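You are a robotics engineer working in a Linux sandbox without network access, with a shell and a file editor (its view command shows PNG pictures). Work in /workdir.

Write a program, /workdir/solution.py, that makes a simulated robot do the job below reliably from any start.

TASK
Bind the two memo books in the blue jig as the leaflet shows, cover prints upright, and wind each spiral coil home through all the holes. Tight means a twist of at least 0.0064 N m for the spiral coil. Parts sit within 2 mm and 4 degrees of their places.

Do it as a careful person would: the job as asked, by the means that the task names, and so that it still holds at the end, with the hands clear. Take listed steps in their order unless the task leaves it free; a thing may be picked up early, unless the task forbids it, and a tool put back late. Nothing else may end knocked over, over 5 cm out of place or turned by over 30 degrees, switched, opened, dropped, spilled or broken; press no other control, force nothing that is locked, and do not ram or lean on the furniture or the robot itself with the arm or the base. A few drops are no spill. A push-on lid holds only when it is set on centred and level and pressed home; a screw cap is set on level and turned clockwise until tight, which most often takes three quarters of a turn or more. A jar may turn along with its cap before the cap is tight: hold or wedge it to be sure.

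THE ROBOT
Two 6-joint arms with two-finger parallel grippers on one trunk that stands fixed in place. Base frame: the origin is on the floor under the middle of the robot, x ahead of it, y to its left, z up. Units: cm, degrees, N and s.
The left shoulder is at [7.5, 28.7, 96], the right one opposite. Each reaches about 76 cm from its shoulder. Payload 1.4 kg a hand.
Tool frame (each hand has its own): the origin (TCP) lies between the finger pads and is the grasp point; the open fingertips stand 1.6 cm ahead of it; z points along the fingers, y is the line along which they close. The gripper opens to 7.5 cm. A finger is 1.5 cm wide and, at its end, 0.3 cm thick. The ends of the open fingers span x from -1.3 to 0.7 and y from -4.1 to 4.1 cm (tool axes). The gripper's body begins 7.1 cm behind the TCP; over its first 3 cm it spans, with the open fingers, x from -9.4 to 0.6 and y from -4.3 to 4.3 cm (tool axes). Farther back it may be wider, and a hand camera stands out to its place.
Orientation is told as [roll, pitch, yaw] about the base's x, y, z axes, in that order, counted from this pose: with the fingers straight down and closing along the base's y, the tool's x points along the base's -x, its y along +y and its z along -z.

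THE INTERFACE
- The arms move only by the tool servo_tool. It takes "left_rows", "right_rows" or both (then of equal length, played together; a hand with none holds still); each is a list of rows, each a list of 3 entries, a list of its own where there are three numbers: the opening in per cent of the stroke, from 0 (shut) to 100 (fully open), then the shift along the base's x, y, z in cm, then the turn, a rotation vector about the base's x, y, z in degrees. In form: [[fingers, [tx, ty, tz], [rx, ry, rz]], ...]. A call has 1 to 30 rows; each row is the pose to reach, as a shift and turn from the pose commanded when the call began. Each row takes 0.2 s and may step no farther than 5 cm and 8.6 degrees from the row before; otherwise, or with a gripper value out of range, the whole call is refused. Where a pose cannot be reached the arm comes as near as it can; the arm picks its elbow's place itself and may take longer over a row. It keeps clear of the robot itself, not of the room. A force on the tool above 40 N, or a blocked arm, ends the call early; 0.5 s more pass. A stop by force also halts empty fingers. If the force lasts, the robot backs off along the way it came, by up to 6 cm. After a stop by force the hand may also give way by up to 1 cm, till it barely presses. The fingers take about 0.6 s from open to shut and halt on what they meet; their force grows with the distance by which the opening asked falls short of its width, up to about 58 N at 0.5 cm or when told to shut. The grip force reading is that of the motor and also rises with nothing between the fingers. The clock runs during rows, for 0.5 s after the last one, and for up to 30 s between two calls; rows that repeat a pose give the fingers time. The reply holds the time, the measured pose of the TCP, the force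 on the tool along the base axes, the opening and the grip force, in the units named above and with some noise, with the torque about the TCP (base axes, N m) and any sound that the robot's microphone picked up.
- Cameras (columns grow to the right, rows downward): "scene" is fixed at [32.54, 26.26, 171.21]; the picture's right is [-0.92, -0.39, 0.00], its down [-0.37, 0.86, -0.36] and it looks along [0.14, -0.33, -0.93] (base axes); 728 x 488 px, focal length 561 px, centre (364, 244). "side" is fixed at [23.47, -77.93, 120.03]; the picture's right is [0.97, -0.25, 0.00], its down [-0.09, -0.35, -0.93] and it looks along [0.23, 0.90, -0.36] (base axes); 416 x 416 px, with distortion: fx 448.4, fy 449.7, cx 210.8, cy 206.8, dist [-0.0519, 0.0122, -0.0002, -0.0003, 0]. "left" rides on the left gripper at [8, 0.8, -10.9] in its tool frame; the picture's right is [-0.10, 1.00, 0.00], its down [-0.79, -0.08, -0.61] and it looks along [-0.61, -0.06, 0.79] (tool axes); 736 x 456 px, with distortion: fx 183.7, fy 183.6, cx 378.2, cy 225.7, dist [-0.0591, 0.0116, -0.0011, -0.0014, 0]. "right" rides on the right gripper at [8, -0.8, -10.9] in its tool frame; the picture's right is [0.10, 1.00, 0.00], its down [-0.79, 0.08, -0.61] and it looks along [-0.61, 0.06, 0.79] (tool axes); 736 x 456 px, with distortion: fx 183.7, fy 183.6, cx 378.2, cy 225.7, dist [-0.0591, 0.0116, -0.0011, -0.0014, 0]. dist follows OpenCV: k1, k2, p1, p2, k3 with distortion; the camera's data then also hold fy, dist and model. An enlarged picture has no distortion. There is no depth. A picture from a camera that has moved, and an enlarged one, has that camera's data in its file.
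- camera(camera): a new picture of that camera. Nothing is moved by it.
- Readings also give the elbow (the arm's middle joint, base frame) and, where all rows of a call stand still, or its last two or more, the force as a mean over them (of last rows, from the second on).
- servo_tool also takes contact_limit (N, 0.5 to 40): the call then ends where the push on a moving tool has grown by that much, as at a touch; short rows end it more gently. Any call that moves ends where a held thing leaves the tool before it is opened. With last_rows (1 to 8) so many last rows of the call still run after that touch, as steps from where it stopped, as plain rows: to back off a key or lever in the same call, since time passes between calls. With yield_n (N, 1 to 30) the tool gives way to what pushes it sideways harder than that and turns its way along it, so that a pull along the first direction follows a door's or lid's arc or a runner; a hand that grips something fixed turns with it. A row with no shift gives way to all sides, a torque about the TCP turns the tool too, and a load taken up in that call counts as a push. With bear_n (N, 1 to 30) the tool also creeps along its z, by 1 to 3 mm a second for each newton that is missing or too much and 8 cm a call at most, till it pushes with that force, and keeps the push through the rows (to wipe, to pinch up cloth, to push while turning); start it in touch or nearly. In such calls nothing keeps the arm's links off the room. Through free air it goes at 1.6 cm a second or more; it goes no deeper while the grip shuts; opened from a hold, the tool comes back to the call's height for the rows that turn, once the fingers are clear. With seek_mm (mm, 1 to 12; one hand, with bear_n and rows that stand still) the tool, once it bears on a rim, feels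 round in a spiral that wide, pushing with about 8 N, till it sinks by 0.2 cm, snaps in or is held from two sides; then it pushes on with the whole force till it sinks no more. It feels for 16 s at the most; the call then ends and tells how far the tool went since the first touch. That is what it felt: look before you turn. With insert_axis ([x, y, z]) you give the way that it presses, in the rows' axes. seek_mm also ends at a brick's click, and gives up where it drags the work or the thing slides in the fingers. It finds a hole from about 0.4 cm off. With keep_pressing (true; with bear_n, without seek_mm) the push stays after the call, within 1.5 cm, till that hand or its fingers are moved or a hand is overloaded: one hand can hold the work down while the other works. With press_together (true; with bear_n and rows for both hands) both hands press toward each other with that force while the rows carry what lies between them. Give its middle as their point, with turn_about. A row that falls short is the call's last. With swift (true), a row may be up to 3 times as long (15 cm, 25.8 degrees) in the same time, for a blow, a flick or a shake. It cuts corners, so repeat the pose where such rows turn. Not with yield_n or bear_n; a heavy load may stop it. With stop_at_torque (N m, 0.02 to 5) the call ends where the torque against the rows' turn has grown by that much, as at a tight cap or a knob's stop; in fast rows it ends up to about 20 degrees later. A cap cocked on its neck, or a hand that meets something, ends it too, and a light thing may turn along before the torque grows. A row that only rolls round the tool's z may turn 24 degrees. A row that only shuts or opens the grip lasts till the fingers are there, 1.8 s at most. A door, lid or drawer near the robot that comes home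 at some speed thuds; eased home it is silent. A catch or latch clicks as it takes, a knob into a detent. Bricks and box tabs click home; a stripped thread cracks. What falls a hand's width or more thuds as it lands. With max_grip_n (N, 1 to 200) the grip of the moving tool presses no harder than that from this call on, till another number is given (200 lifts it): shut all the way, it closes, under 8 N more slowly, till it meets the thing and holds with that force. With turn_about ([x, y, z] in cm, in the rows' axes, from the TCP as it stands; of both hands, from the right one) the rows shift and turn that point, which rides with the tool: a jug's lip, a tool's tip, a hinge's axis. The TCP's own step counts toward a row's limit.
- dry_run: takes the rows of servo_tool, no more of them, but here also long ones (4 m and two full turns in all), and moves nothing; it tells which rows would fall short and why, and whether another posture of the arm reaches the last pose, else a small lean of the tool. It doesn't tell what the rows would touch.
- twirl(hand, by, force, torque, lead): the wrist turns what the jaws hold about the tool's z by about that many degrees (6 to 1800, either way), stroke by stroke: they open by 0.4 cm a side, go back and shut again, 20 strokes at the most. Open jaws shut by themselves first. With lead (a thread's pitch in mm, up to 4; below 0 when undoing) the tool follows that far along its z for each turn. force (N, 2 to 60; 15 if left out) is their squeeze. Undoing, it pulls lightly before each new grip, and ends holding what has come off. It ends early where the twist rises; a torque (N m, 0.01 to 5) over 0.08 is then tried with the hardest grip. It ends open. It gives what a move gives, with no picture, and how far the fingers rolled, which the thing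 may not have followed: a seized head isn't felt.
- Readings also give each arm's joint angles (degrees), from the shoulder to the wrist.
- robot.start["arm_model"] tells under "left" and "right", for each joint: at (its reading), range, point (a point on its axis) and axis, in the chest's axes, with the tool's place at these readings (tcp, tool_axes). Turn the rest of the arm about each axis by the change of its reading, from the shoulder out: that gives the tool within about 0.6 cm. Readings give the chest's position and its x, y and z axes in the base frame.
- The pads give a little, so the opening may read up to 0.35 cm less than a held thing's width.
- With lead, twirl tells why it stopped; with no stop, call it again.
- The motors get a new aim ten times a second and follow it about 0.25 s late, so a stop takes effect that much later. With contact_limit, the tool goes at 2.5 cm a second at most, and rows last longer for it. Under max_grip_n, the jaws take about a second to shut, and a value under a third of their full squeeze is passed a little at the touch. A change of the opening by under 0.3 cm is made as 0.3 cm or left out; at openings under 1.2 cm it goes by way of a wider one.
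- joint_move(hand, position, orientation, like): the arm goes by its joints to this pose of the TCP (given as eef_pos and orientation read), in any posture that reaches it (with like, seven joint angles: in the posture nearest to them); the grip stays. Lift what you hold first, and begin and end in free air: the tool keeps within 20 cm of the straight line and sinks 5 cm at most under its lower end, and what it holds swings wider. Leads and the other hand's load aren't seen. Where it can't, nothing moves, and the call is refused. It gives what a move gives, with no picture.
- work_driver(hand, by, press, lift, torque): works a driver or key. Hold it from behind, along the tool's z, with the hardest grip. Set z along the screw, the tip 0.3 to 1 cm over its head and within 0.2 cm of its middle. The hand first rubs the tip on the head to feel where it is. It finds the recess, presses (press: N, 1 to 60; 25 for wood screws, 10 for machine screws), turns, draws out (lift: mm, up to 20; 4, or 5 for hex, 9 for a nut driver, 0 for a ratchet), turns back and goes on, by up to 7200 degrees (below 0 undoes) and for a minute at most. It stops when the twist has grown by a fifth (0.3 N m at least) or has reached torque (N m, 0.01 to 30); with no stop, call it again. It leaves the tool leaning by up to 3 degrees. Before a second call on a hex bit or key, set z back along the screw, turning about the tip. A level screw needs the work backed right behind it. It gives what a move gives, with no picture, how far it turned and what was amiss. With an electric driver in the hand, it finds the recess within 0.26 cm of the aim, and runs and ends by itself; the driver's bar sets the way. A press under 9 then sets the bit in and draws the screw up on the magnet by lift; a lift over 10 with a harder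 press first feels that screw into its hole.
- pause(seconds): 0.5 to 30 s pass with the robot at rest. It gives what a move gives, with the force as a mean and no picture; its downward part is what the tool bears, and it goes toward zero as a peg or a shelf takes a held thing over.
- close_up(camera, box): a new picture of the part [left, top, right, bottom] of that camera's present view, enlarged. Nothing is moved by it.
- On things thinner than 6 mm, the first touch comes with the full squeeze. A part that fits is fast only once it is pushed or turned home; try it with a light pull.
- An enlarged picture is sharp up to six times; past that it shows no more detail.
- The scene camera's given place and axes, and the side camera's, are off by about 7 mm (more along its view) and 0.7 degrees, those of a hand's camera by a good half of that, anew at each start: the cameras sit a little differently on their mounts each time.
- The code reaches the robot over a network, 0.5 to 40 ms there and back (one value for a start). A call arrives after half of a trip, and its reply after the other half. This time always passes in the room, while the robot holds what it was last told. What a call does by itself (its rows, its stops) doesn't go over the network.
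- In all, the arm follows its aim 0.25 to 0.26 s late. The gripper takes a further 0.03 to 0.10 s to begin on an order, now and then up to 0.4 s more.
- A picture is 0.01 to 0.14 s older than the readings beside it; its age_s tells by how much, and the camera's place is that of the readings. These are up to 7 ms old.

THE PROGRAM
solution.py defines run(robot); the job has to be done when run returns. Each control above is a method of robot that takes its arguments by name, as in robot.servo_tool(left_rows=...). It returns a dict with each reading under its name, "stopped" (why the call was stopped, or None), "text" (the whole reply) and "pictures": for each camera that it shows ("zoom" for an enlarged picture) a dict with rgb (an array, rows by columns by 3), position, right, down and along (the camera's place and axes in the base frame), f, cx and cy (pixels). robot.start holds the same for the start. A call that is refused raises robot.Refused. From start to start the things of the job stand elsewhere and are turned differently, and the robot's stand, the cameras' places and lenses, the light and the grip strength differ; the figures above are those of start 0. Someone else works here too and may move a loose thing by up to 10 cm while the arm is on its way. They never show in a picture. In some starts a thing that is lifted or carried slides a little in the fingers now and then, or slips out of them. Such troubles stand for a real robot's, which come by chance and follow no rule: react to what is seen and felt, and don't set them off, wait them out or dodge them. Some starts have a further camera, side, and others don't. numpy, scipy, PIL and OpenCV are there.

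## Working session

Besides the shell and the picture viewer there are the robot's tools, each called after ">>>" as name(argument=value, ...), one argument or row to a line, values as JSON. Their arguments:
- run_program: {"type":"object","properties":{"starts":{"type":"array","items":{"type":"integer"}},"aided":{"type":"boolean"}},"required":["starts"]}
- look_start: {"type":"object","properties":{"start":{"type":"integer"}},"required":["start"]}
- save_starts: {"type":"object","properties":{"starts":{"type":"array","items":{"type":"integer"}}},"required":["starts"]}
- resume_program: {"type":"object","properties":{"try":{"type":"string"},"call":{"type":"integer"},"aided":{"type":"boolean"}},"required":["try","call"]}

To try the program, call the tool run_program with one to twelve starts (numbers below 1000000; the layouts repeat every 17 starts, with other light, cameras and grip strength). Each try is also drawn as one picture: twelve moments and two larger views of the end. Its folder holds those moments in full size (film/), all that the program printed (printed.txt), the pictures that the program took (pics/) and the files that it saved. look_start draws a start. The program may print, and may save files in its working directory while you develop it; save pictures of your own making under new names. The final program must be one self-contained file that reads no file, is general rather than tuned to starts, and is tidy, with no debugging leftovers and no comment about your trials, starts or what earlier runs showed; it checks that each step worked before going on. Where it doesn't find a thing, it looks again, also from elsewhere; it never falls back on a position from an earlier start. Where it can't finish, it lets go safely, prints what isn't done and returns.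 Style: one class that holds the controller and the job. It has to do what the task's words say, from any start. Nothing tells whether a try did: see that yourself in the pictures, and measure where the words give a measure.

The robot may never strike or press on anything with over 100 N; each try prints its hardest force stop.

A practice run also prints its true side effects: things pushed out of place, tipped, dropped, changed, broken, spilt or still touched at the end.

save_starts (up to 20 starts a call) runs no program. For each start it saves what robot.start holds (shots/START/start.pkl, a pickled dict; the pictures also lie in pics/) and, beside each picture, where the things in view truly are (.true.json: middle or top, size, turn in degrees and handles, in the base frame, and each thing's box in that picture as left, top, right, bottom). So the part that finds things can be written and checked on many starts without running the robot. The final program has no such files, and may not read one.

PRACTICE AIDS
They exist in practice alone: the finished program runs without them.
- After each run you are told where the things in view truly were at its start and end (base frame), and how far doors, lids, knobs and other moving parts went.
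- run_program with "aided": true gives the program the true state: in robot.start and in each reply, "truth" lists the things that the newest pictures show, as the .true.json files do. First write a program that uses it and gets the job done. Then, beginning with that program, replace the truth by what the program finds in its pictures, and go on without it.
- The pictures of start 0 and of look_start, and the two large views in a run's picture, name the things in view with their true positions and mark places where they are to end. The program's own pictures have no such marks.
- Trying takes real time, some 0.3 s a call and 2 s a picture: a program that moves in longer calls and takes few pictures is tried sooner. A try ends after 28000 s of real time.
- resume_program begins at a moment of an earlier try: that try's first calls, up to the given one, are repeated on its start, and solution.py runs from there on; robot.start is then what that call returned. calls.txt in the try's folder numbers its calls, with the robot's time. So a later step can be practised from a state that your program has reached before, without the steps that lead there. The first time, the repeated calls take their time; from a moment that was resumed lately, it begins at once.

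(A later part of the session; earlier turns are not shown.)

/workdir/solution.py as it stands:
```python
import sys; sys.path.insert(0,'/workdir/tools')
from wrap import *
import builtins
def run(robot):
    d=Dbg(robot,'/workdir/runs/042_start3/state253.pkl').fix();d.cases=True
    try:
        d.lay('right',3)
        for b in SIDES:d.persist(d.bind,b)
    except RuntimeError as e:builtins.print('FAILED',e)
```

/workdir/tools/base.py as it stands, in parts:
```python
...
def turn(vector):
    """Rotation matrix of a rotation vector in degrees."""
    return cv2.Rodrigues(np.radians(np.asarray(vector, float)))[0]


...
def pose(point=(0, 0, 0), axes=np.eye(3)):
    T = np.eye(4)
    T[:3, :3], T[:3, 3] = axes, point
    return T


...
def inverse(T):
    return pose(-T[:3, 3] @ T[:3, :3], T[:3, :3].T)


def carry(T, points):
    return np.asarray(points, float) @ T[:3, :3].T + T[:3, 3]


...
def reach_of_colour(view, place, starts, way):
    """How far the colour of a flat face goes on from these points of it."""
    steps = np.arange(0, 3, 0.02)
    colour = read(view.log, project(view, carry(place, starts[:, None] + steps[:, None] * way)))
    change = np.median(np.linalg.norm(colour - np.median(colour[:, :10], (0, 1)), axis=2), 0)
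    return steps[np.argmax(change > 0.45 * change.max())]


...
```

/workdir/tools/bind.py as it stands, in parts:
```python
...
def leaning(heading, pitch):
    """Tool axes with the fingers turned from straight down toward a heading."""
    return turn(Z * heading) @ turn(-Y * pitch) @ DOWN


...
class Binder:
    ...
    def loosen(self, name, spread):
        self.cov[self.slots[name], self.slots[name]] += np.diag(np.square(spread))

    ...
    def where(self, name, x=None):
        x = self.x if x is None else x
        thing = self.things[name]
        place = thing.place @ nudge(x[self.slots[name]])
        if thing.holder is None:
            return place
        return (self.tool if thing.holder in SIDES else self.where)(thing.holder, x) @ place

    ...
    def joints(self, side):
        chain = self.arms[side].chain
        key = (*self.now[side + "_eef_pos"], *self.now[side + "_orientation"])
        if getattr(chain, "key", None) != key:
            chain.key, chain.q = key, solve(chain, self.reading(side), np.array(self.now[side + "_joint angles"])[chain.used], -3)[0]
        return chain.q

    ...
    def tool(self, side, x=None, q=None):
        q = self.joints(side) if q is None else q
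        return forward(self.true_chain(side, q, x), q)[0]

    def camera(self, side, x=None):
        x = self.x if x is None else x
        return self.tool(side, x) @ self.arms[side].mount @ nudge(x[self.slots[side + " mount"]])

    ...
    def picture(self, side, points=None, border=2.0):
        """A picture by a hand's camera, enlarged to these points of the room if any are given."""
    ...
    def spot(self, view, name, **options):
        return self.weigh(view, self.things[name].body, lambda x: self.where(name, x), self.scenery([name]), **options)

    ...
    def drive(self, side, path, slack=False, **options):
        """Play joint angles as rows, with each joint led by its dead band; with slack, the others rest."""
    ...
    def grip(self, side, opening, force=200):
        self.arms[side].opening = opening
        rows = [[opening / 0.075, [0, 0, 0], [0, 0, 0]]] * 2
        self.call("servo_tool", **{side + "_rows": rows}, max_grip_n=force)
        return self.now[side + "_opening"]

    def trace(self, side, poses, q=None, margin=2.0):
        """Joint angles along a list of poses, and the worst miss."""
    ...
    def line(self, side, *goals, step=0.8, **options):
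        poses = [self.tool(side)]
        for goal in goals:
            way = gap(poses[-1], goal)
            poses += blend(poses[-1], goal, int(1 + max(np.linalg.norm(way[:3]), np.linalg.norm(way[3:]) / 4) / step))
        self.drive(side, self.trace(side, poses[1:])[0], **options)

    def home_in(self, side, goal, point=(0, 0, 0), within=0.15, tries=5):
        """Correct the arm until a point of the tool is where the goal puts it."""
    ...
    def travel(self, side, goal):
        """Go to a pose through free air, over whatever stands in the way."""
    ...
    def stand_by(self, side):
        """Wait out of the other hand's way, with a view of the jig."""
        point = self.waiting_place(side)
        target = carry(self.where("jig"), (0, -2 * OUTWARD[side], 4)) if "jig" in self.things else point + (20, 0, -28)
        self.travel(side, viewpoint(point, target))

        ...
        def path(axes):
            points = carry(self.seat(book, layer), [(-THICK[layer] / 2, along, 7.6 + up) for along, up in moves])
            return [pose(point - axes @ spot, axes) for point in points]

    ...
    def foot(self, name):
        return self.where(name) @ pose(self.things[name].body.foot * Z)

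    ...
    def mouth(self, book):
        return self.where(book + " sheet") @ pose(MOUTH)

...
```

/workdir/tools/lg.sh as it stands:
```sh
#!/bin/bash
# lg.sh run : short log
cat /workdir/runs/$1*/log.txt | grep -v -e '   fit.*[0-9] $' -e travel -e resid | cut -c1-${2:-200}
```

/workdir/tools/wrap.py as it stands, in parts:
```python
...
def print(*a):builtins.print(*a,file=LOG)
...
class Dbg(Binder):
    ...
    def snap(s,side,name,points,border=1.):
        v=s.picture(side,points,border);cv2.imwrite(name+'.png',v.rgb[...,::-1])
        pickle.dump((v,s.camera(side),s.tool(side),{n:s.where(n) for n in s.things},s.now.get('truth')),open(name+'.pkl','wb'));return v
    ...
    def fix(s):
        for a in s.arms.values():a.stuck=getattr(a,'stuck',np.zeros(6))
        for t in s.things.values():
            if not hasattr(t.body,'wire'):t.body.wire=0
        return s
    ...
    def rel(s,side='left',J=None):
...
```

```bash
cd /workdir; for r in 024 025 027 028 ; do echo "--$r"; [ $r \> 026 ] && tail -n +4 runs/${r}*/solution.py | cut -c1-190 | head -16;  grep -v -e "   fit" -e travel runs/${r}*/printed.txt | cut -c1-170 | head -16; done
```

```text
--024
hover 276 coil [ -0.52  12.75   8.37 -15.    16.  ] belief [-0.6  12.95  8.39 -0.18  0.46] cover [-1.21  0.    0.07 15.  ]
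up 0.6 279 coil [ -0.56  12.75   7.74 -15.    16.  ] belief [-0.63 13.    7.89 -0.24  0.49] cover [-1.21  0.    0.07 15.  ]
dwell 281 coil [ -0.59  12.75   7.83 -15.    16.  ] belief [-0.65 12.99  7.94 -0.2   0.45] cover [-1.21  0.    0.07 15.  ]
turn 32 283 coil [ -0.47  12.65   8.17 -24.    15.  ] belief [-0.41 13.09  8.28  0.46  0.14] cover [-1.21  0.    0.07 15.  ]
turn 24 285 coil [ -0.54  12.55   8.05 -32.    15.  ] belief [-0.44 12.97  8.25 -0.05  0.08] cover [-1.21  0.    0.07 15.  ]
up 0.3 288 coil [ -0.39  12.55   7.88 -32.    15.  ] belief [-0.25 12.92  8.    0.42 -0.35] cover [-1.21  0.    0.07 15.  ]
dwell 290 coil [ -0.39  12.55   7.88 -32.    15.  ] belief [-0.24 12.93  8.    0.43 -0.37] cover [-1.21  0.    0.07 15.  ]
turn 16 292 coil [ -0.68  12.45   7.81 -40.    15.  ] belief [-0.51 12.76  7.98  0.11 -0.29] cover [-1.21  0.    0.07 15.  ]
turn 8 294 coil [ -0.85  12.65   7.66 -48.    15.  ] belief [-0.59 12.95  7.86  0.02 -0.22] cover [-1.21  0.    0.07 15.  ]
up 0.05 297 coil [ -0.66  12.65   7.71 -48.    15.  ] belief [-0.48 12.96  7.78  0.18 -0.21] cover [-1.21  0.    0.07 15.  ]
dwell 299 coil [ -0.66  12.65   7.71 -48.    15.  ] belief [-0.47 12.97  7.78  0.19 -0.21] cover [-1.21  0.    0.07 15.  ]
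turn 0 301 coil [ -0.63  12.65   7.61 -56.    15.  ] belief [-0.34 12.92  7.79  0.19 -0.6 ] cover [-1.21  0.    0.07 15.  ]
turn -8 303 coil [ -0.53  12.65   7.64 -64.    15.  ] belief [-0.22 12.89  7.79  1.   -0.63] cover [-1.21  0.    0.07 15.  ]
lift 305 coil [ -1.08  12.65   8.12 -64.    16.  ] belief [-0.86 13.05  8.22 -0.75  0.54] cover [-1.21  0.    0.07 15.  ]
--025
up -0.2 299 coil [ -0.53  12.65   7.64 -48.    17.  ] belief [-0.33 12.96  7.66  0.63 -0.38] cover [-1.12  0.    0.09 15.  ] [1.8, 0.0, 3.8]
dwell 301 coil [ -0.44  12.65   7.67 -48.    17.  ] belief [-0.21 12.96  7.66  0.84 -0.51] cover [-1.21  0.    0.07 16.  ] [2.2, -1.6, 4.6]
turn 6 303 coil [ -0.44  12.65   7.67 -50.    17.  ] belief [-0.23 12.92  7.75  0.94 -0.44] cover [-1.21  0.    0.07 16.  ] [6.9, -1.4, 0.5]
turn 2 305 coil [ -0.44  12.65   7.67 -54.    17.  ] belief [-0.16 12.9   7.75  1.26 -0.85] cover [-1.21  0.    0.07 16.  ] [6.9, -2.2, 0.9]
turn -6 307 coil [ -0.44  12.55   7.67 -62.    17.  ] belief [-0.09 12.84  7.77  1.51 -0.61] cover [-1.21  0.    0.07 15.  ] [5.4, -1.3, 1.3]
up -0.5 309 coil [ -0.22  12.65   7.62 -62.    18.  ] belief [ 0.09 12.85  7.6   1.47 -1.67] cover [-1.21  0.    0.07 16.  ] [4.2, -1.3, 4.7]
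dwell 311 coil [ -0.22  12.65   7.62 -62.    18.  ] belief [ 0.08 12.86  7.6   1.44 -1.76] cover [-1.21  0.    0.07 15.  ] [2.5, -0.4, 3.5]
turn -8 313 coil [ -0.22  12.65   7.62 -63.    18.  ] belief [ 0.06 12.83  7.61  1.63 -1.26] cover [-1.21  0.    0.07 15.  ] [3.7, -1.4, 4.4]
turn -12 315 coil [ -0.44  12.55   7.67 -67.    19.  ] belief [-0.21 12.81  7.58  1.15 -0.59] cover [-1.31  0.    0.04 13.  ] [-2.2, -0.4, 3.2]
turn -20 317 coil [ -0.73  12.45   7.59 -76.    19.  ] belief [-0.57 12.79  7.54  1.03 -0.31] cover [-1.62  0.    0.06  9.  ] [-3.5, -0.6, 4.1]
lift 319 coil [ -1.6   12.75   7.35 -76.    23.  ] belief [-1.74 13.12  7.27 -4.39  1.29] cover [-1.94  0.    0.08  3.  ] [-5.5, -0.7, 2.2]
--027
    d=Dbg(robot,'/workdir/runs/018_start10/state295.pkl').fix();s='left';L='left load';d.note_fit=lambda *a:None
    d.things[L].place=d.things[L].place@pose(-.4*Z,turn(-Z*360*.4/PITCH))
    d.arms[s].lead=np.sign(d.joints(s)-d.arms[s].seen)*DEAD_BAND
    def rep(t):
        c=d.true('front cover');k=d.true('spiral coil',pic=False);print(t,d.n,'coil',k,'belief',gap(d.trough(s),d.where(L))[:5],'cover',c[[0,1,2,4]],d.now['left_ft_force']);d.save();return k
    rep('start')
    for az in range(37,15,-3):
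        d.drive(s,d.trace(s,[d.at(1.3,az,-.6,12.6)])[0])
        if rep(f'turn {az}'):return
    for up in(1.1,.9,.7,.5,.3,.1):
        d.drive(s,d.trace(s,[d.at(up,az,-.6,12.6)])[0])
        if rep(f'up {up}'):return
start 296 coil [ -0.63  12.45   8.75 -16.    15.  ] belief [-0.62 12.94  8.66 -0.13  0.29] cover [-1.21  0.    0.07 15.  ] [-8.8, 2.2, -1.3]
turn 37 298 coil [ -0.42  12.35   7.98 -18.    16.  ] belief [-0.5  12.62  8.01 -0.32  0.71] cover [-1.21  0.    0.07 15.  ] [5.6, -2.3, -1.5]
turn 34 300 coil [ -0.53  12.25   8.78 -21.    15.  ] belief [-0.39 12.7   8.8   0.25 -0.2 ] cover [-1.21  0.    0.07 15.  ] [7.5, -3.8, 0.2]
turn 31 302 coil [ -0.63  12.25   8.75 -24.    15.  ] belief [-0.52 12.65  8.8   0.07 -0.24] cover [-1.21  0.    0.07 15.  ] [6.8, -2.0, 0.1]
turn 28 304 coil [ -0.55  12.25   8.88 -27.    15.  ] belief [-0.42 12.65  8.89  0.21 -0.39] cover [-1.21  0.    0.07 15.  ] [6.9, -2.6, -0.5]
turn 25 306 coil [ -0.65  12.15   8.85 -31.    15.  ] belief [-0.47 12.56  8.83  0.14 -0.49] cover [-1.21  0.    0.07 15.  ] [7.2, -2.8, 0.3]
turn 22 308 coil [ -0.65  12.25   8.85 -34.    15.  ] belief [-0.45 12.66  8.86  0.13 -0.66] cover [-1.21  0.    0.07 15.  ] [6.9, -2.1, 1.0]
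turn 19 310 coil [ -0.72  12.25   8.73 -37.    15.  ] belief [-0.47 12.62  8.74  0.12 -0.18] cover [-1.21  0.    0.07 15.  ] [6.7, -2.7, 1.2]
turn 16 312 coil [ -0.77  12.15   8.92 -40.    15.  ] belief [-0.54 12.52  8.97  0.11 -0.41] cover [-1.21  0.    0.07 15.  ] [6.9, -2.3, 0.6]
up 1.1 314 coil [ -0.84  12.35   8.39 -40.    15.  ] belief [-0.62 12.78  8.35 -0.18  0.27] cover [-1.21  0.    0.07 15.  ] [3.2, -1.3, 0.6]
up 0.9 316 coil [ -0.94  12.35   8.77 -40.    15.  ] belief [-0.63 12.52  8.83  0.37 -0.39] cover [-1.21  0.    0.07 15.  ] [2.0, 0.3, -2.6]
up 0.7 318 coil [ -1.    12.45   8.24 -40.    15.  ] belief [-0.81 12.63  8.15 -0.01  0.25] cover [-1.21  0.    0.07 15.  ] [1.7, 0.2, 0.7]
up 0.5 320 coil [ -0.81  12.35   8.29 -39.    14.  ] belief [-0.5  12.58  8.27  0.4  -0.58] cover [-1.21  0.    0.07 15.  ] [-1.6, 0.4, 0.0]
up 0.3 322 coil [ -1.02  12.45   7.92 -40.    15.  ] belief [-0.8  12.58  7.82 -0.16  0.15] cover [-1.21  0.    0.07 15.  ] [1.7, -1.3, 1.4]
up 0.1 324 coil [ -0.93  12.35   7.95 -40.    15.  ] belief [-0.61 12.74  7.87  0.17 -0.14] cover [-1.21  0.    0.07 15.  ] [-2.6, 0.7, 0.7]
--028
    d=Dbg(robot,'/workdir/runs/024_start10/state281.pkl').fix();s='left';L='left load';d.note_fit=lambda *a:None
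    def rep(t):
        c=d.true('front cover');k=d.true('spiral coil',pic=False);print(t,d.n,'coil',k,'belief',gap(d.trough(s),d.where(L))[:5],'cover',c[[0,1,2,4]],d.now['left_ft_force']);d.save();return k
    x,y=-.65,12.95;az=40
    for up in(.2,0,-.15,-.3,-.3,-.3):
        d.drive(s,d.trace(s,[d.at(up,az,x,y)])[0])
        if rep(f'up {up}'):return
up 0.2 283 coil [ -0.6   12.75   7.52 -16.    15.  ] belief [-0.61 13.03  7.68  0.04  0.39] cover [-1.12  0.    0.09 15.  ] [7.2, -2.3, -0.2]
up 0 285 coil [ -0.58  12.75   7.42 -12.    16.  ] belief [-0.6  12.98  7.56  0.    0.08] cover [-1.24  0.    0.16 16.  ] [7.7, -2.1, 0.0]
```

```bash
cd /workdir; cat > solution.py <<'E'
import sys; sys.path.insert(0,'/workdir/tools')
from wrap import *
def run(robot):
    d=Dbg(robot,'/workdir/runs/046_start3/state375.pkl').fix();d.truthful=True
    s='left';book='left';L='left load';cover='left sheet'
    held=lambda:inverse(d.tool(s))@d.foot(L)
    def over(up,x=0,y=0,az=0):
        spin=az-np.degrees(np.arctan2(held()[2,1],held()[2,0]))
        return d.mouth(book)@pose((x,y,up),turn(Z*spin))@inverse(held())
    def tip():return gap(d.mouth(book),d.foot(L)@pose(axes=turn(-Z*np.degrees(np.arctan2(*(inverse(d.mouth(book))@d.foot(L))[[1,0],0])))))[:5]
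    def look():
        near=d.picture(s,carry(d.mouth(book),box((-1,1),(-4,1),(-3,3.5))),.3)
        edge=6+reach_of_colour(near,inverse(d.camera(s))@d.where(cover),np.linspace((-.1,2.5,6),(-.1,5,6),15),Z)
        if edge<7.95:
            d.loosen(L,[.05,.05,.05,.5,.5,0]);d.spot(near,cover);d.spot(near,L)
            far=d.picture('right',carry(d.mouth(book),box((-1,1),(-5,1),(-3,3))),.5);d.spot(far,cover);d.spot(far,L)
        print('look edge %.2f'%edge,tip(),d.rel(book));return edge>7.95
    def go(*p):d.drive(s,d.trace(s,p)[0])
    for trial,depth in enumerate((-.3,-.3,-.45,-.45,-.3,-.3)):
        d.line(s,over(.5,-.25,-.3),step=.3);d.home_in(s,over(.4,-.25,-.3),point=held()[:3,3],tries=2)
        d.line(s,over(depth,-.25,-.3),step=.15);print('TRIAL',depth,tip())
        for k in range(7):
            x=-.25+.08*k;sg=(-1)**k
            go(*[over(depth,x,sg*y) for y in np.linspace(-.3,.3,7)[1:]])
            d.picture('right',carry(d.mouth(book),box((-1,1),(-5,1),(-3,3))),.5)
            print('  ',k,tip(),d.now['left_ft_force'],d.rel(book))
            if tip()[2]<-.25:break
        d.line(s,over(.6,*tip()[:2]),step=.2)
        if look():
            d.line(s,over(-.2),step=.2);go(*[over(-.2,az=a) for a in(5,10,15,20)]);d.line(s,over(.8,az=20),step=.2)
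            if look():return
E
```

```text
(no output)
```

>>> resume_program(
  try="046_start3",
  call=375,
  aided=true,
)

```text
start 3: the program ran to its end; ended at 702 s after 16 calls; force stops 0; side effects: w coil is still touched; picture: runs/047_start3/film.png
truly, at the start (base frame, cm): back board middle [43.8, 23.6, 78.4], turned -103.0 degrees; squared block middle [40.3, 24.5, 78.4], turned -103.0 degrees; ruled block middle [36.8, 25.3, 78.4], turned -103.0 degrees; front cover middle [33.3, 26.1, 78.4], turned -103.0 degrees; back board middle [45.8, -8.8, 78.4], turned -63.0 degrees; squared block middle [42.6, -10.5, 78.4], turned -63.0 degrees; ruled block middle [39.4, -12.1, 78.4], turned -63.0 degrees; front cover middle [36.2, -13.8, 78.4], turned -63.0 degrees; spiral coil middle [36.0, 10.2, 80.1], turned -119.0 degrees; spiral coil middle [32.2, 3.2, 80.1], turned -119.0 degrees; sheet rack middle [38.5, 24.8, 75.3], turned -103.0 degrees; peg board middle [34.1, 6.7, 76.1], turned -119.0 degrees; type galley middle [41.5, -65.5, 74.4], turned -90.0 degrees; sheet rack middle [41.0, -11.3, 75.3], turned -63.0 degrees; leaflet middle [70.2, 13.4, 87.3], turned -89.0 degrees
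truly, at the end (base frame, cm): back board middle [52.4, 17.0, 79.3], turned -90.0 degrees; squared block middle [52.1, 17.0, 79.4], turned -90.0 degrees; ruled block middle [51.7, 17.0, 79.5], turned -90.0 degrees; front cover middle [51.5, 17.0, 80.6], turned -89.0 degrees; back board middle [52.4, 1.6, 79.4], turned -90.0 degrees; squared block middle [52.1, 1.7, 79.4], turned -90.0 degrees; ruled block middle [51.7, 1.7, 79.5], turned -90.0 degrees; front cover middle [51.4, 1.6, 79.6], turned -90.0 degrees; spiral coil middle [54.0, 23.3, 88.7], turned -84.0 degrees; spiral coil middle [32.2, 3.1, 80.1], turned -120.0 degrees; leaflet middle [70.2, 13.4, 87.3], turned -89.0 degrees; sheet rack middle [38.6, 24.8, 75.3], turned -103.0 degrees; peg board middle [34.2, 6.6, 76.1], turned -120.0 degrees; sheet rack middle [41.1, -11.3, 75.3], turned -63.0 degrees
```

```bash
cd /workdir; tools/lg.sh 047 210
```

```text
TRIAL -0.3 [-0.25 -0.37  0.02  0.12 -0.02]
   0 [-0.14  0.19  0.02 -0.06 -0.41] [7.2, -1.4, 2.3] coil [-0.85 12.95  7.66] yaw -88.0 tilt 14 | b [-0.17  0.    0.04] 15 | f [-1.21  0.    0.07] 15
   1 [-0.16 -0.26 -0.18  0.22 -0.03] [-6.6, 1.8, -1.4] coil [-0.8  12.65  7.46] yaw -88.0 tilt 15 | b [-0.17  0.    0.04] 15 | f [-1.24  0.    0.16] 15
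   2 [-0.07  0.1  -0.3  -0.19 -0.01] [0.3, -0.3, 2.2] coil [-0.77 12.75  7.37] yaw -88.0 tilt 15 | b [-0.19  0.    0.13] 15 | f [-1.21  0.1   0.07] 15
look edge 8.44 [-0.09  0.13  0.53 -0.22  0.12] coil [-0.79 12.75  8.19] yaw -88.0 tilt 15 | b [-0.17  0.    0.04] 15 | f [-1.23  0.1   0.89] 15
look edge 8.58 [-0.16 -0.02  0.81  0.25  0.27] coil [-1.06 12.65  8.43] yaw -84.0 tilt 15 | b [-0.17  0.    0.04] 15 | f [-1.37  0.    1.06] 15
```

```bash
cd /workdir; grep -A14 "caught left call 771" runs/046*/log.txt | cut -c1-170; cat > solution.py <<'E'
import sys; sys.path.insert(0,'/workdir/tools')
from wrap import *
def run(robot):
    d=Dbg(robot,'/workdir/runs/046_start3/state771.pkl').fix();d.truthful=True
    s='right';book='right';cover='right sheet';name='right coil'
    def finger(along,off,up,lean=60,heading=10):
        return d.mouth(book)@pose(axes=turn(Z*heading))@pose((along,.88+off,up),leaning(0,lean))@pose((-.49,-2,-1.6))
    def at():return carry(inverse(d.mouth(book)@pose(axes=turn(Z*10)))@d.tool(s),(.49,2,1.6))-(0,.88,0)
    d.stand_by('left');d.grip(s,4);d.travel(s,finger(-3,.6,3));d.look(s,'jig',cover);d.line(s,finger(-.3,.6,1.55));d.look(s,cover,name)
    for press in(.35,.35,.6):
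      for p in [(0,.5,1.45),(0,-press,1.4),(1,-press,1.16),(2,-press,.92),(2.9,-press,.7),(2.9,.6,.8),(-.3,.6,1.55)]:
        d.line(s,finger(*p),step=.4);d.snap(s,f'w{d.n}',carry(d.mouth(book),box((-2,2),(-2,2),(-1,3))),.5)
        print(d.n,np.array(p),at(),d.now['right_ft_force'],d.rel(book)[:48],d.joints(s))
E
```

```text
== caught left call 771 t=1226.9
   plan wind 0.9 right [60, 10]
   travel left room 2.74 need 2.0 0 0 q [  1.49 -19.95 117.77  54.8   66.41 -33.32]
   travel right room 2.6 need 2.0 0 4 q [ 43.57  45.19  72.33  22.85 110.93  29.9 ]
   fit387 r jig [ 0.35 -0.39  0.3   0.17  0.07 -0.29] sd [0.02 0.02 0.02 0.14 0.51 0.12] share 0.38 surprise 3 
   fit388 r right sheet [ 0.02  0.06  0.06 -0.08  0.04  0.1 ] sd [0.11 0.09 0.02 0.34 1.13 2.63] share 0.85 surprise 3 
   fit389 r jig [0.02 0.08 0.06 0.11 0.01 0.15] sd [0.01 0.01 0.02 0.1  0.38 0.09] share 0.49 surprise 1 
   fit390 r right sheet [ 0.01  0.04 -0.01 -0.03  0.15  0.04] sd [0.12 0.11 0.01 0.29 0.75 2.74] share 0.85 surprise 1 
   fit391 r right coil [ 0.03  0.01  0.02 -0.21 -0.3  -0.02] sd [0.05 0.01 0.02 0.28 0.56 4.47] share 0.69 surprise 0 
   ends392 [-0.26 -0.24] score 340
   wind 777 down 0.33 
   fit393 r jig [-0.17  0.24  0.13  0.1   0.02  0.19] sd [0.01 0.01 0.02 0.1  0.35 0.09] share 0.49 surprise 16 
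   fit394 r right sheet [-0.08 -0.04  0.03 -0.03  0.23 -0.12] sd [0.13 0.13 0.01 0.29 0.67 3.05] share 0.84 surprise 3 
   fit395 r right coil [ 0.05 -0.01  0.    0.11  0.17 -0.03] sd [0.05 0.01 0.02 0.27 0.53 4.47] share 0.69 surprise 1 
   ends396 [-0.77 -0.73] score 338
```

>>> resume_program(
  try="046_start3",
  call=771,
  aided=true,
)

```text
start 3: the program ran to its end; ended at 1279 s after 48 calls; force stops 0; side effects: none; picture: runs/048_start3/film.png
truly, at the start (base frame, cm): back board middle [43.8, 23.6, 78.4], turned -103.0 degrees; squared block middle [40.3, 24.5, 78.4], turned -103.0 degrees; ruled block middle [36.8, 25.3, 78.4], turned -103.0 degrees; front cover middle [33.3, 26.1, 78.4], turned -103.0 degrees; back board middle [45.8, -8.8, 78.4], turned -63.0 degrees; squared block middle [42.6, -10.5, 78.4], turned -63.0 degrees; ruled block middle [39.4, -12.1, 78.4], turned -63.0 degrees; front cover middle [36.2, -13.8, 78.4], turned -63.0 degrees; spiral coil middle [36.0, 10.2, 80.1], turned -119.0 degrees; spiral coil middle [32.2, 3.2, 80.1], turned -119.0 degrees; sheet rack middle [38.5, 24.8, 75.3], turned -103.0 degrees; peg board middle [34.1, 6.7, 76.1], turned -119.0 degrees; type galley middle [41.5, -65.5, 74.4], turned -90.0 degrees; sheet rack middle [41.0, -11.3, 75.3], turned -63.0 degrees; leaflet middle [70.2, 13.4, 87.3], turned -89.0 degrees
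truly, at the end (base frame, cm): back board middle [52.4, 17.0, 79.3], turned -90.0 degrees; squared block middle [52.1, 17.0, 79.4], turned -90.0 degrees; ruled block middle [51.7, 17.0, 79.5], turned -90.0 degrees; front cover middle [51.4, 17.0, 79.6], turned -90.0 degrees; back board middle [52.4, 1.6, 79.3], turned -90.0 degrees; squared block middle [52.1, 1.6, 79.4], turned -90.0 degrees; ruled block middle [51.7, 1.6, 79.5], turned -90.0 degrees; front cover middle [51.4, 1.6, 79.6], turned -90.0 degrees; spiral coil middle [52.3, 23.4, 81.0], turned -90.0 degrees; spiral coil middle [54.1, 8.0, 87.4], turned -106.0 degrees; leaflet middle [70.2, 13.4, 87.3], turned -89.0 degrees; peg board middle [34.2, 6.5, 76.1], turned -119.0 degrees; sheet rack middle [41.1, -11.3, 75.3], turned -63.0 degrees; sheet rack middle [38.6, 24.8, 75.3], turned -103.0 degrees; parts bin middle [12.0, 64.0, 109.3], turned 0.0 degrees
```

```bash
cd /workdir; ls; ls tools; wc -l tools/base.py tools/bind.py tools/wrap.py; cat solution.py; tools/lg.sh 048 | head -150
```

```text
pics
runs
shots
solution.py
start0
tools
v
Js.pkl
__pycache__
arm.py
base.py
bind.py
bind_v1.py
bind_v2.py
bind_v3.py
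bind_v4.py
core.py
dev.py
fm.py
jigfit0.py
jigfit1.py
kin.py
lg.sh
mont.py
reach.py
t_cal.py
t_coil.py
t_end.py
t_fing.py
t_geo.py
t_hole.py
t_jig.py
t_lag.py
t_lag2.py
t_reach.py
t_seek.py
t_up.py
t_up2.py
vis.py
wrap.py
  436 tools/base.py
  931 tools/bind.py
  104 tools/wrap.py
 1471 total
import sys; sys.path.insert(0,'/workdir/tools')
from wrap import *
def run(robot):
    d=Dbg(robot,'/workdir/runs/046_start3/state771.pkl').fix();d.truthful=True
    s='right';book='right';cover='right sheet';name='right coil'
    def finger(along,off,up,lean=60,heading=10):
        return d.mouth(book)@pose(axes=turn(Z*heading))@pose((along,.88+off,up),leaning(0,lean))@pose((-.49,-2,-1.6))
    def at():return carry(inverse(d.mouth(book)@pose(axes=turn(Z*10)))@d.tool(s),(.49,2,1.6))-(0,.88,0)
    d.stand_by('left');d.grip(s,4);d.travel(s,finger(-3,.6,3));d.look(s,'jig',cover);d.line(s,finger(-.3,.6,1.55));d.look(s,cover,name)
    for press in(.35,.35,.6):
      for p in [(0,.5,1.45),(0,-press,1.4),(1,-press,1.16),(2,-press,.92),(2.9,-press,.7),(2.9,.6,.8),(-.3,.6,1.55)]:
        d.line(s,finger(*p),step=.4);d.snap(s,f'w{d.n}',carry(d.mouth(book),box((-2,2),(-2,2),(-1,3))),.5)
        print(d.n,np.array(p),at(),d.now['right_ft_force'],d.rel(book)[:48],d.joints(s))
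779 [0.   0.5  1.45] [-0.08  0.48  1.59] [-6.6, -5.5, -0.2] coil [-0.65 12.85  7.3 ] yaw -75.0 tilt 16 | b [ [ 41.48  51.59  64.82  23.3  109.65  28.48]
781 [ 0.   -0.35  1.4 ] [-0.06 -0.13  1.39] [6.2, 6.6, -0.9] coil [-0.67 12.75  7.39] yaw -73.0 tilt 15 | b [ [ 40.89  50.63  67.23  21.49 109.1   27.85]
783 [ 1.   -0.35  1.16] [ 0.99 -0.04  1.54] [-6.8, -5.6, 0.1] coil [-0.65 12.75  7.3 ] yaw -75.0 tilt 16 | b [ [ 40.29  52.5   64.54  21.38 108.5   27.25]
785 [ 2.   -0.35  0.92] [ 1.97 -0.11  1.19] [-7.5, -5.7, 0.3] coil [-0.65 12.75  7.3 ] yaw -75.0 tilt 16 | b [ [ 39.75  55.13  60.84  22.72 108.14  27.05]
787 [ 2.9  -0.35  0.7 ] [ 2.8  -0.15  0.91] [-8.5, -6.1, 0.4] coil [-0.65 12.75  7.3 ] yaw -75.0 tilt 16 | b [ [ 39.38  57.32  57.82  23.6  108.07  26.93]
789 [2.9 0.6 0.8] [2.77 0.63 0.93] [-7.4, -6.4, -0.3] coil [-0.65 12.75  7.3 ] yaw -75.0 tilt 16 | b [ [ 40.21  58.53  55.38  24.96 108.83  27.17]
791 [-0.3   0.6   1.55] [-0.27  0.67  1.39] [7.0, 6.1, -0.4] coil [-0.65 12.75  7.3 ] yaw -75.0 tilt 16 | b [ [ 41.82  51.52  65.26  23.09 109.77  28.53]
793 [0.   0.5  1.45] [-0.1   0.4   1.44] [1.6, 2.6, -0.2] coil [-0.65 12.75  7.3 ] yaw -75.0 tilt 16 | b [ [ 41.51  51.59  65.14  23.17 109.79  28.64]
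795 [ 0.   -0.35  1.4 ] [-0.06 -0.19  1.3 ] [5.8, 6.4, -1.9] coil [-0.6  12.65  7.52] yaw -75.0 tilt 16 | b [ [ 40.96  50.75  67.17  21.66 109.35  27.94]
797 [ 1.   -0.35  1.16] [ 1.04 -0.09  1.57] [-7.7, -5.5, 0.9] coil [-0.65 12.75  7.3 ] yaw -77.0 tilt 16 | b [ [ 40.33  52.64  64.3   21.62 108.82  27.54]
799 [ 2.   -0.35  0.92] [ 1.99 -0.11  1.24] [-7.7, -5.8, 0.9] coil [-0.65 12.75  7.3 ] yaw -78.0 tilt 16 | b [ [ 39.87  55.1   60.95  22.53 108.51  27.06]
801 [ 2.9  -0.35  0.7 ] [ 2.86 -0.14  0.96] [-7.5, -7.3, 0.1] coil [-0.65 12.75  7.3 ] yaw -78.0 tilt 16 | b [ [ 39.47  57.46  57.59  23.6  108.35  26.73]
803 [2.9 0.6 0.8] [2.89 0.72 1.11] [-8.0, -8.1, 0.5] coil [-0.65 12.75  7.3 ] yaw -78.0 tilt 16 | b [ [ 40.11  58.77  54.74  25.18 108.46  27.27]
805 [-0.3   0.6   1.55] [-0.36  0.55  1.41] [7.7, 5.3, -0.3] coil [-0.65 12.75  7.3 ] yaw -78.0 tilt 16 | b [ [ 41.82  51.22  65.77  22.98 109.88  28.61]
807 [0.   0.5  1.45] [0.08 0.51 1.84] [-6.1, -5.4, 0.9] coil [-0.65 12.75  7.3 ] yaw -78.0 tilt 16 | b [ [ 41.51  51.65  64.64  23.02 109.87  28.5 ]
809 [ 0.  -0.6  1.4] [ 0.05 -0.24  1.56] [6.1, 6.8, -0.1] coil [-0.7  12.65  7.49] yaw -78.0 tilt 15 | b [ [ 40.74  50.3   67.96  20.61 108.98  28.  ]
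811 [ 1.   -0.6   1.16] [ 0.89 -0.15  1.64] [-7.6, -5.8, -0.4] coil [-0.65 12.75  7.3 ] yaw -90.0 tilt 16 | b [ [ 40.2   52.05  65.24  21.12 108.19  27.34]
813 [ 2.   -0.6   0.92] [ 1.94 -0.16  1.22] [-7.6, -5.4, 0.2] coil [-0.62 12.75  7.2 ] yaw -101.0 tilt 16 | b  [ 39.78  54.84  61.52  22.19 108.1   26.91]
815 [ 2.9 -0.6  0.7] [ 2.8  -0.18  0.99] [-8.1, -6.0, -1.0] coil [-0.62 12.75  7.2 ] yaw -106.0 tilt 16 | b  [ 39.32  57.21  58.    23.44 107.72  26.59]
817 [2.9 0.6 0.8] [2.79 0.71 1.02] [-7.8, -6.9, -0.9] coil [-0.62 12.85  7.2 ] yaw -106.0 tilt 16 | b  [ 40.29  58.91  54.48  25.7  108.83  27.26]
819 [-0.3   0.6   1.55] [-0.29  0.66  1.43] [7.4, 5.8, -0.4] coil [-0.62 12.85  7.2 ] yaw -106.0 tilt 16 | b  [ 41.93  51.46  65.44  23.   109.97  28.66]
```

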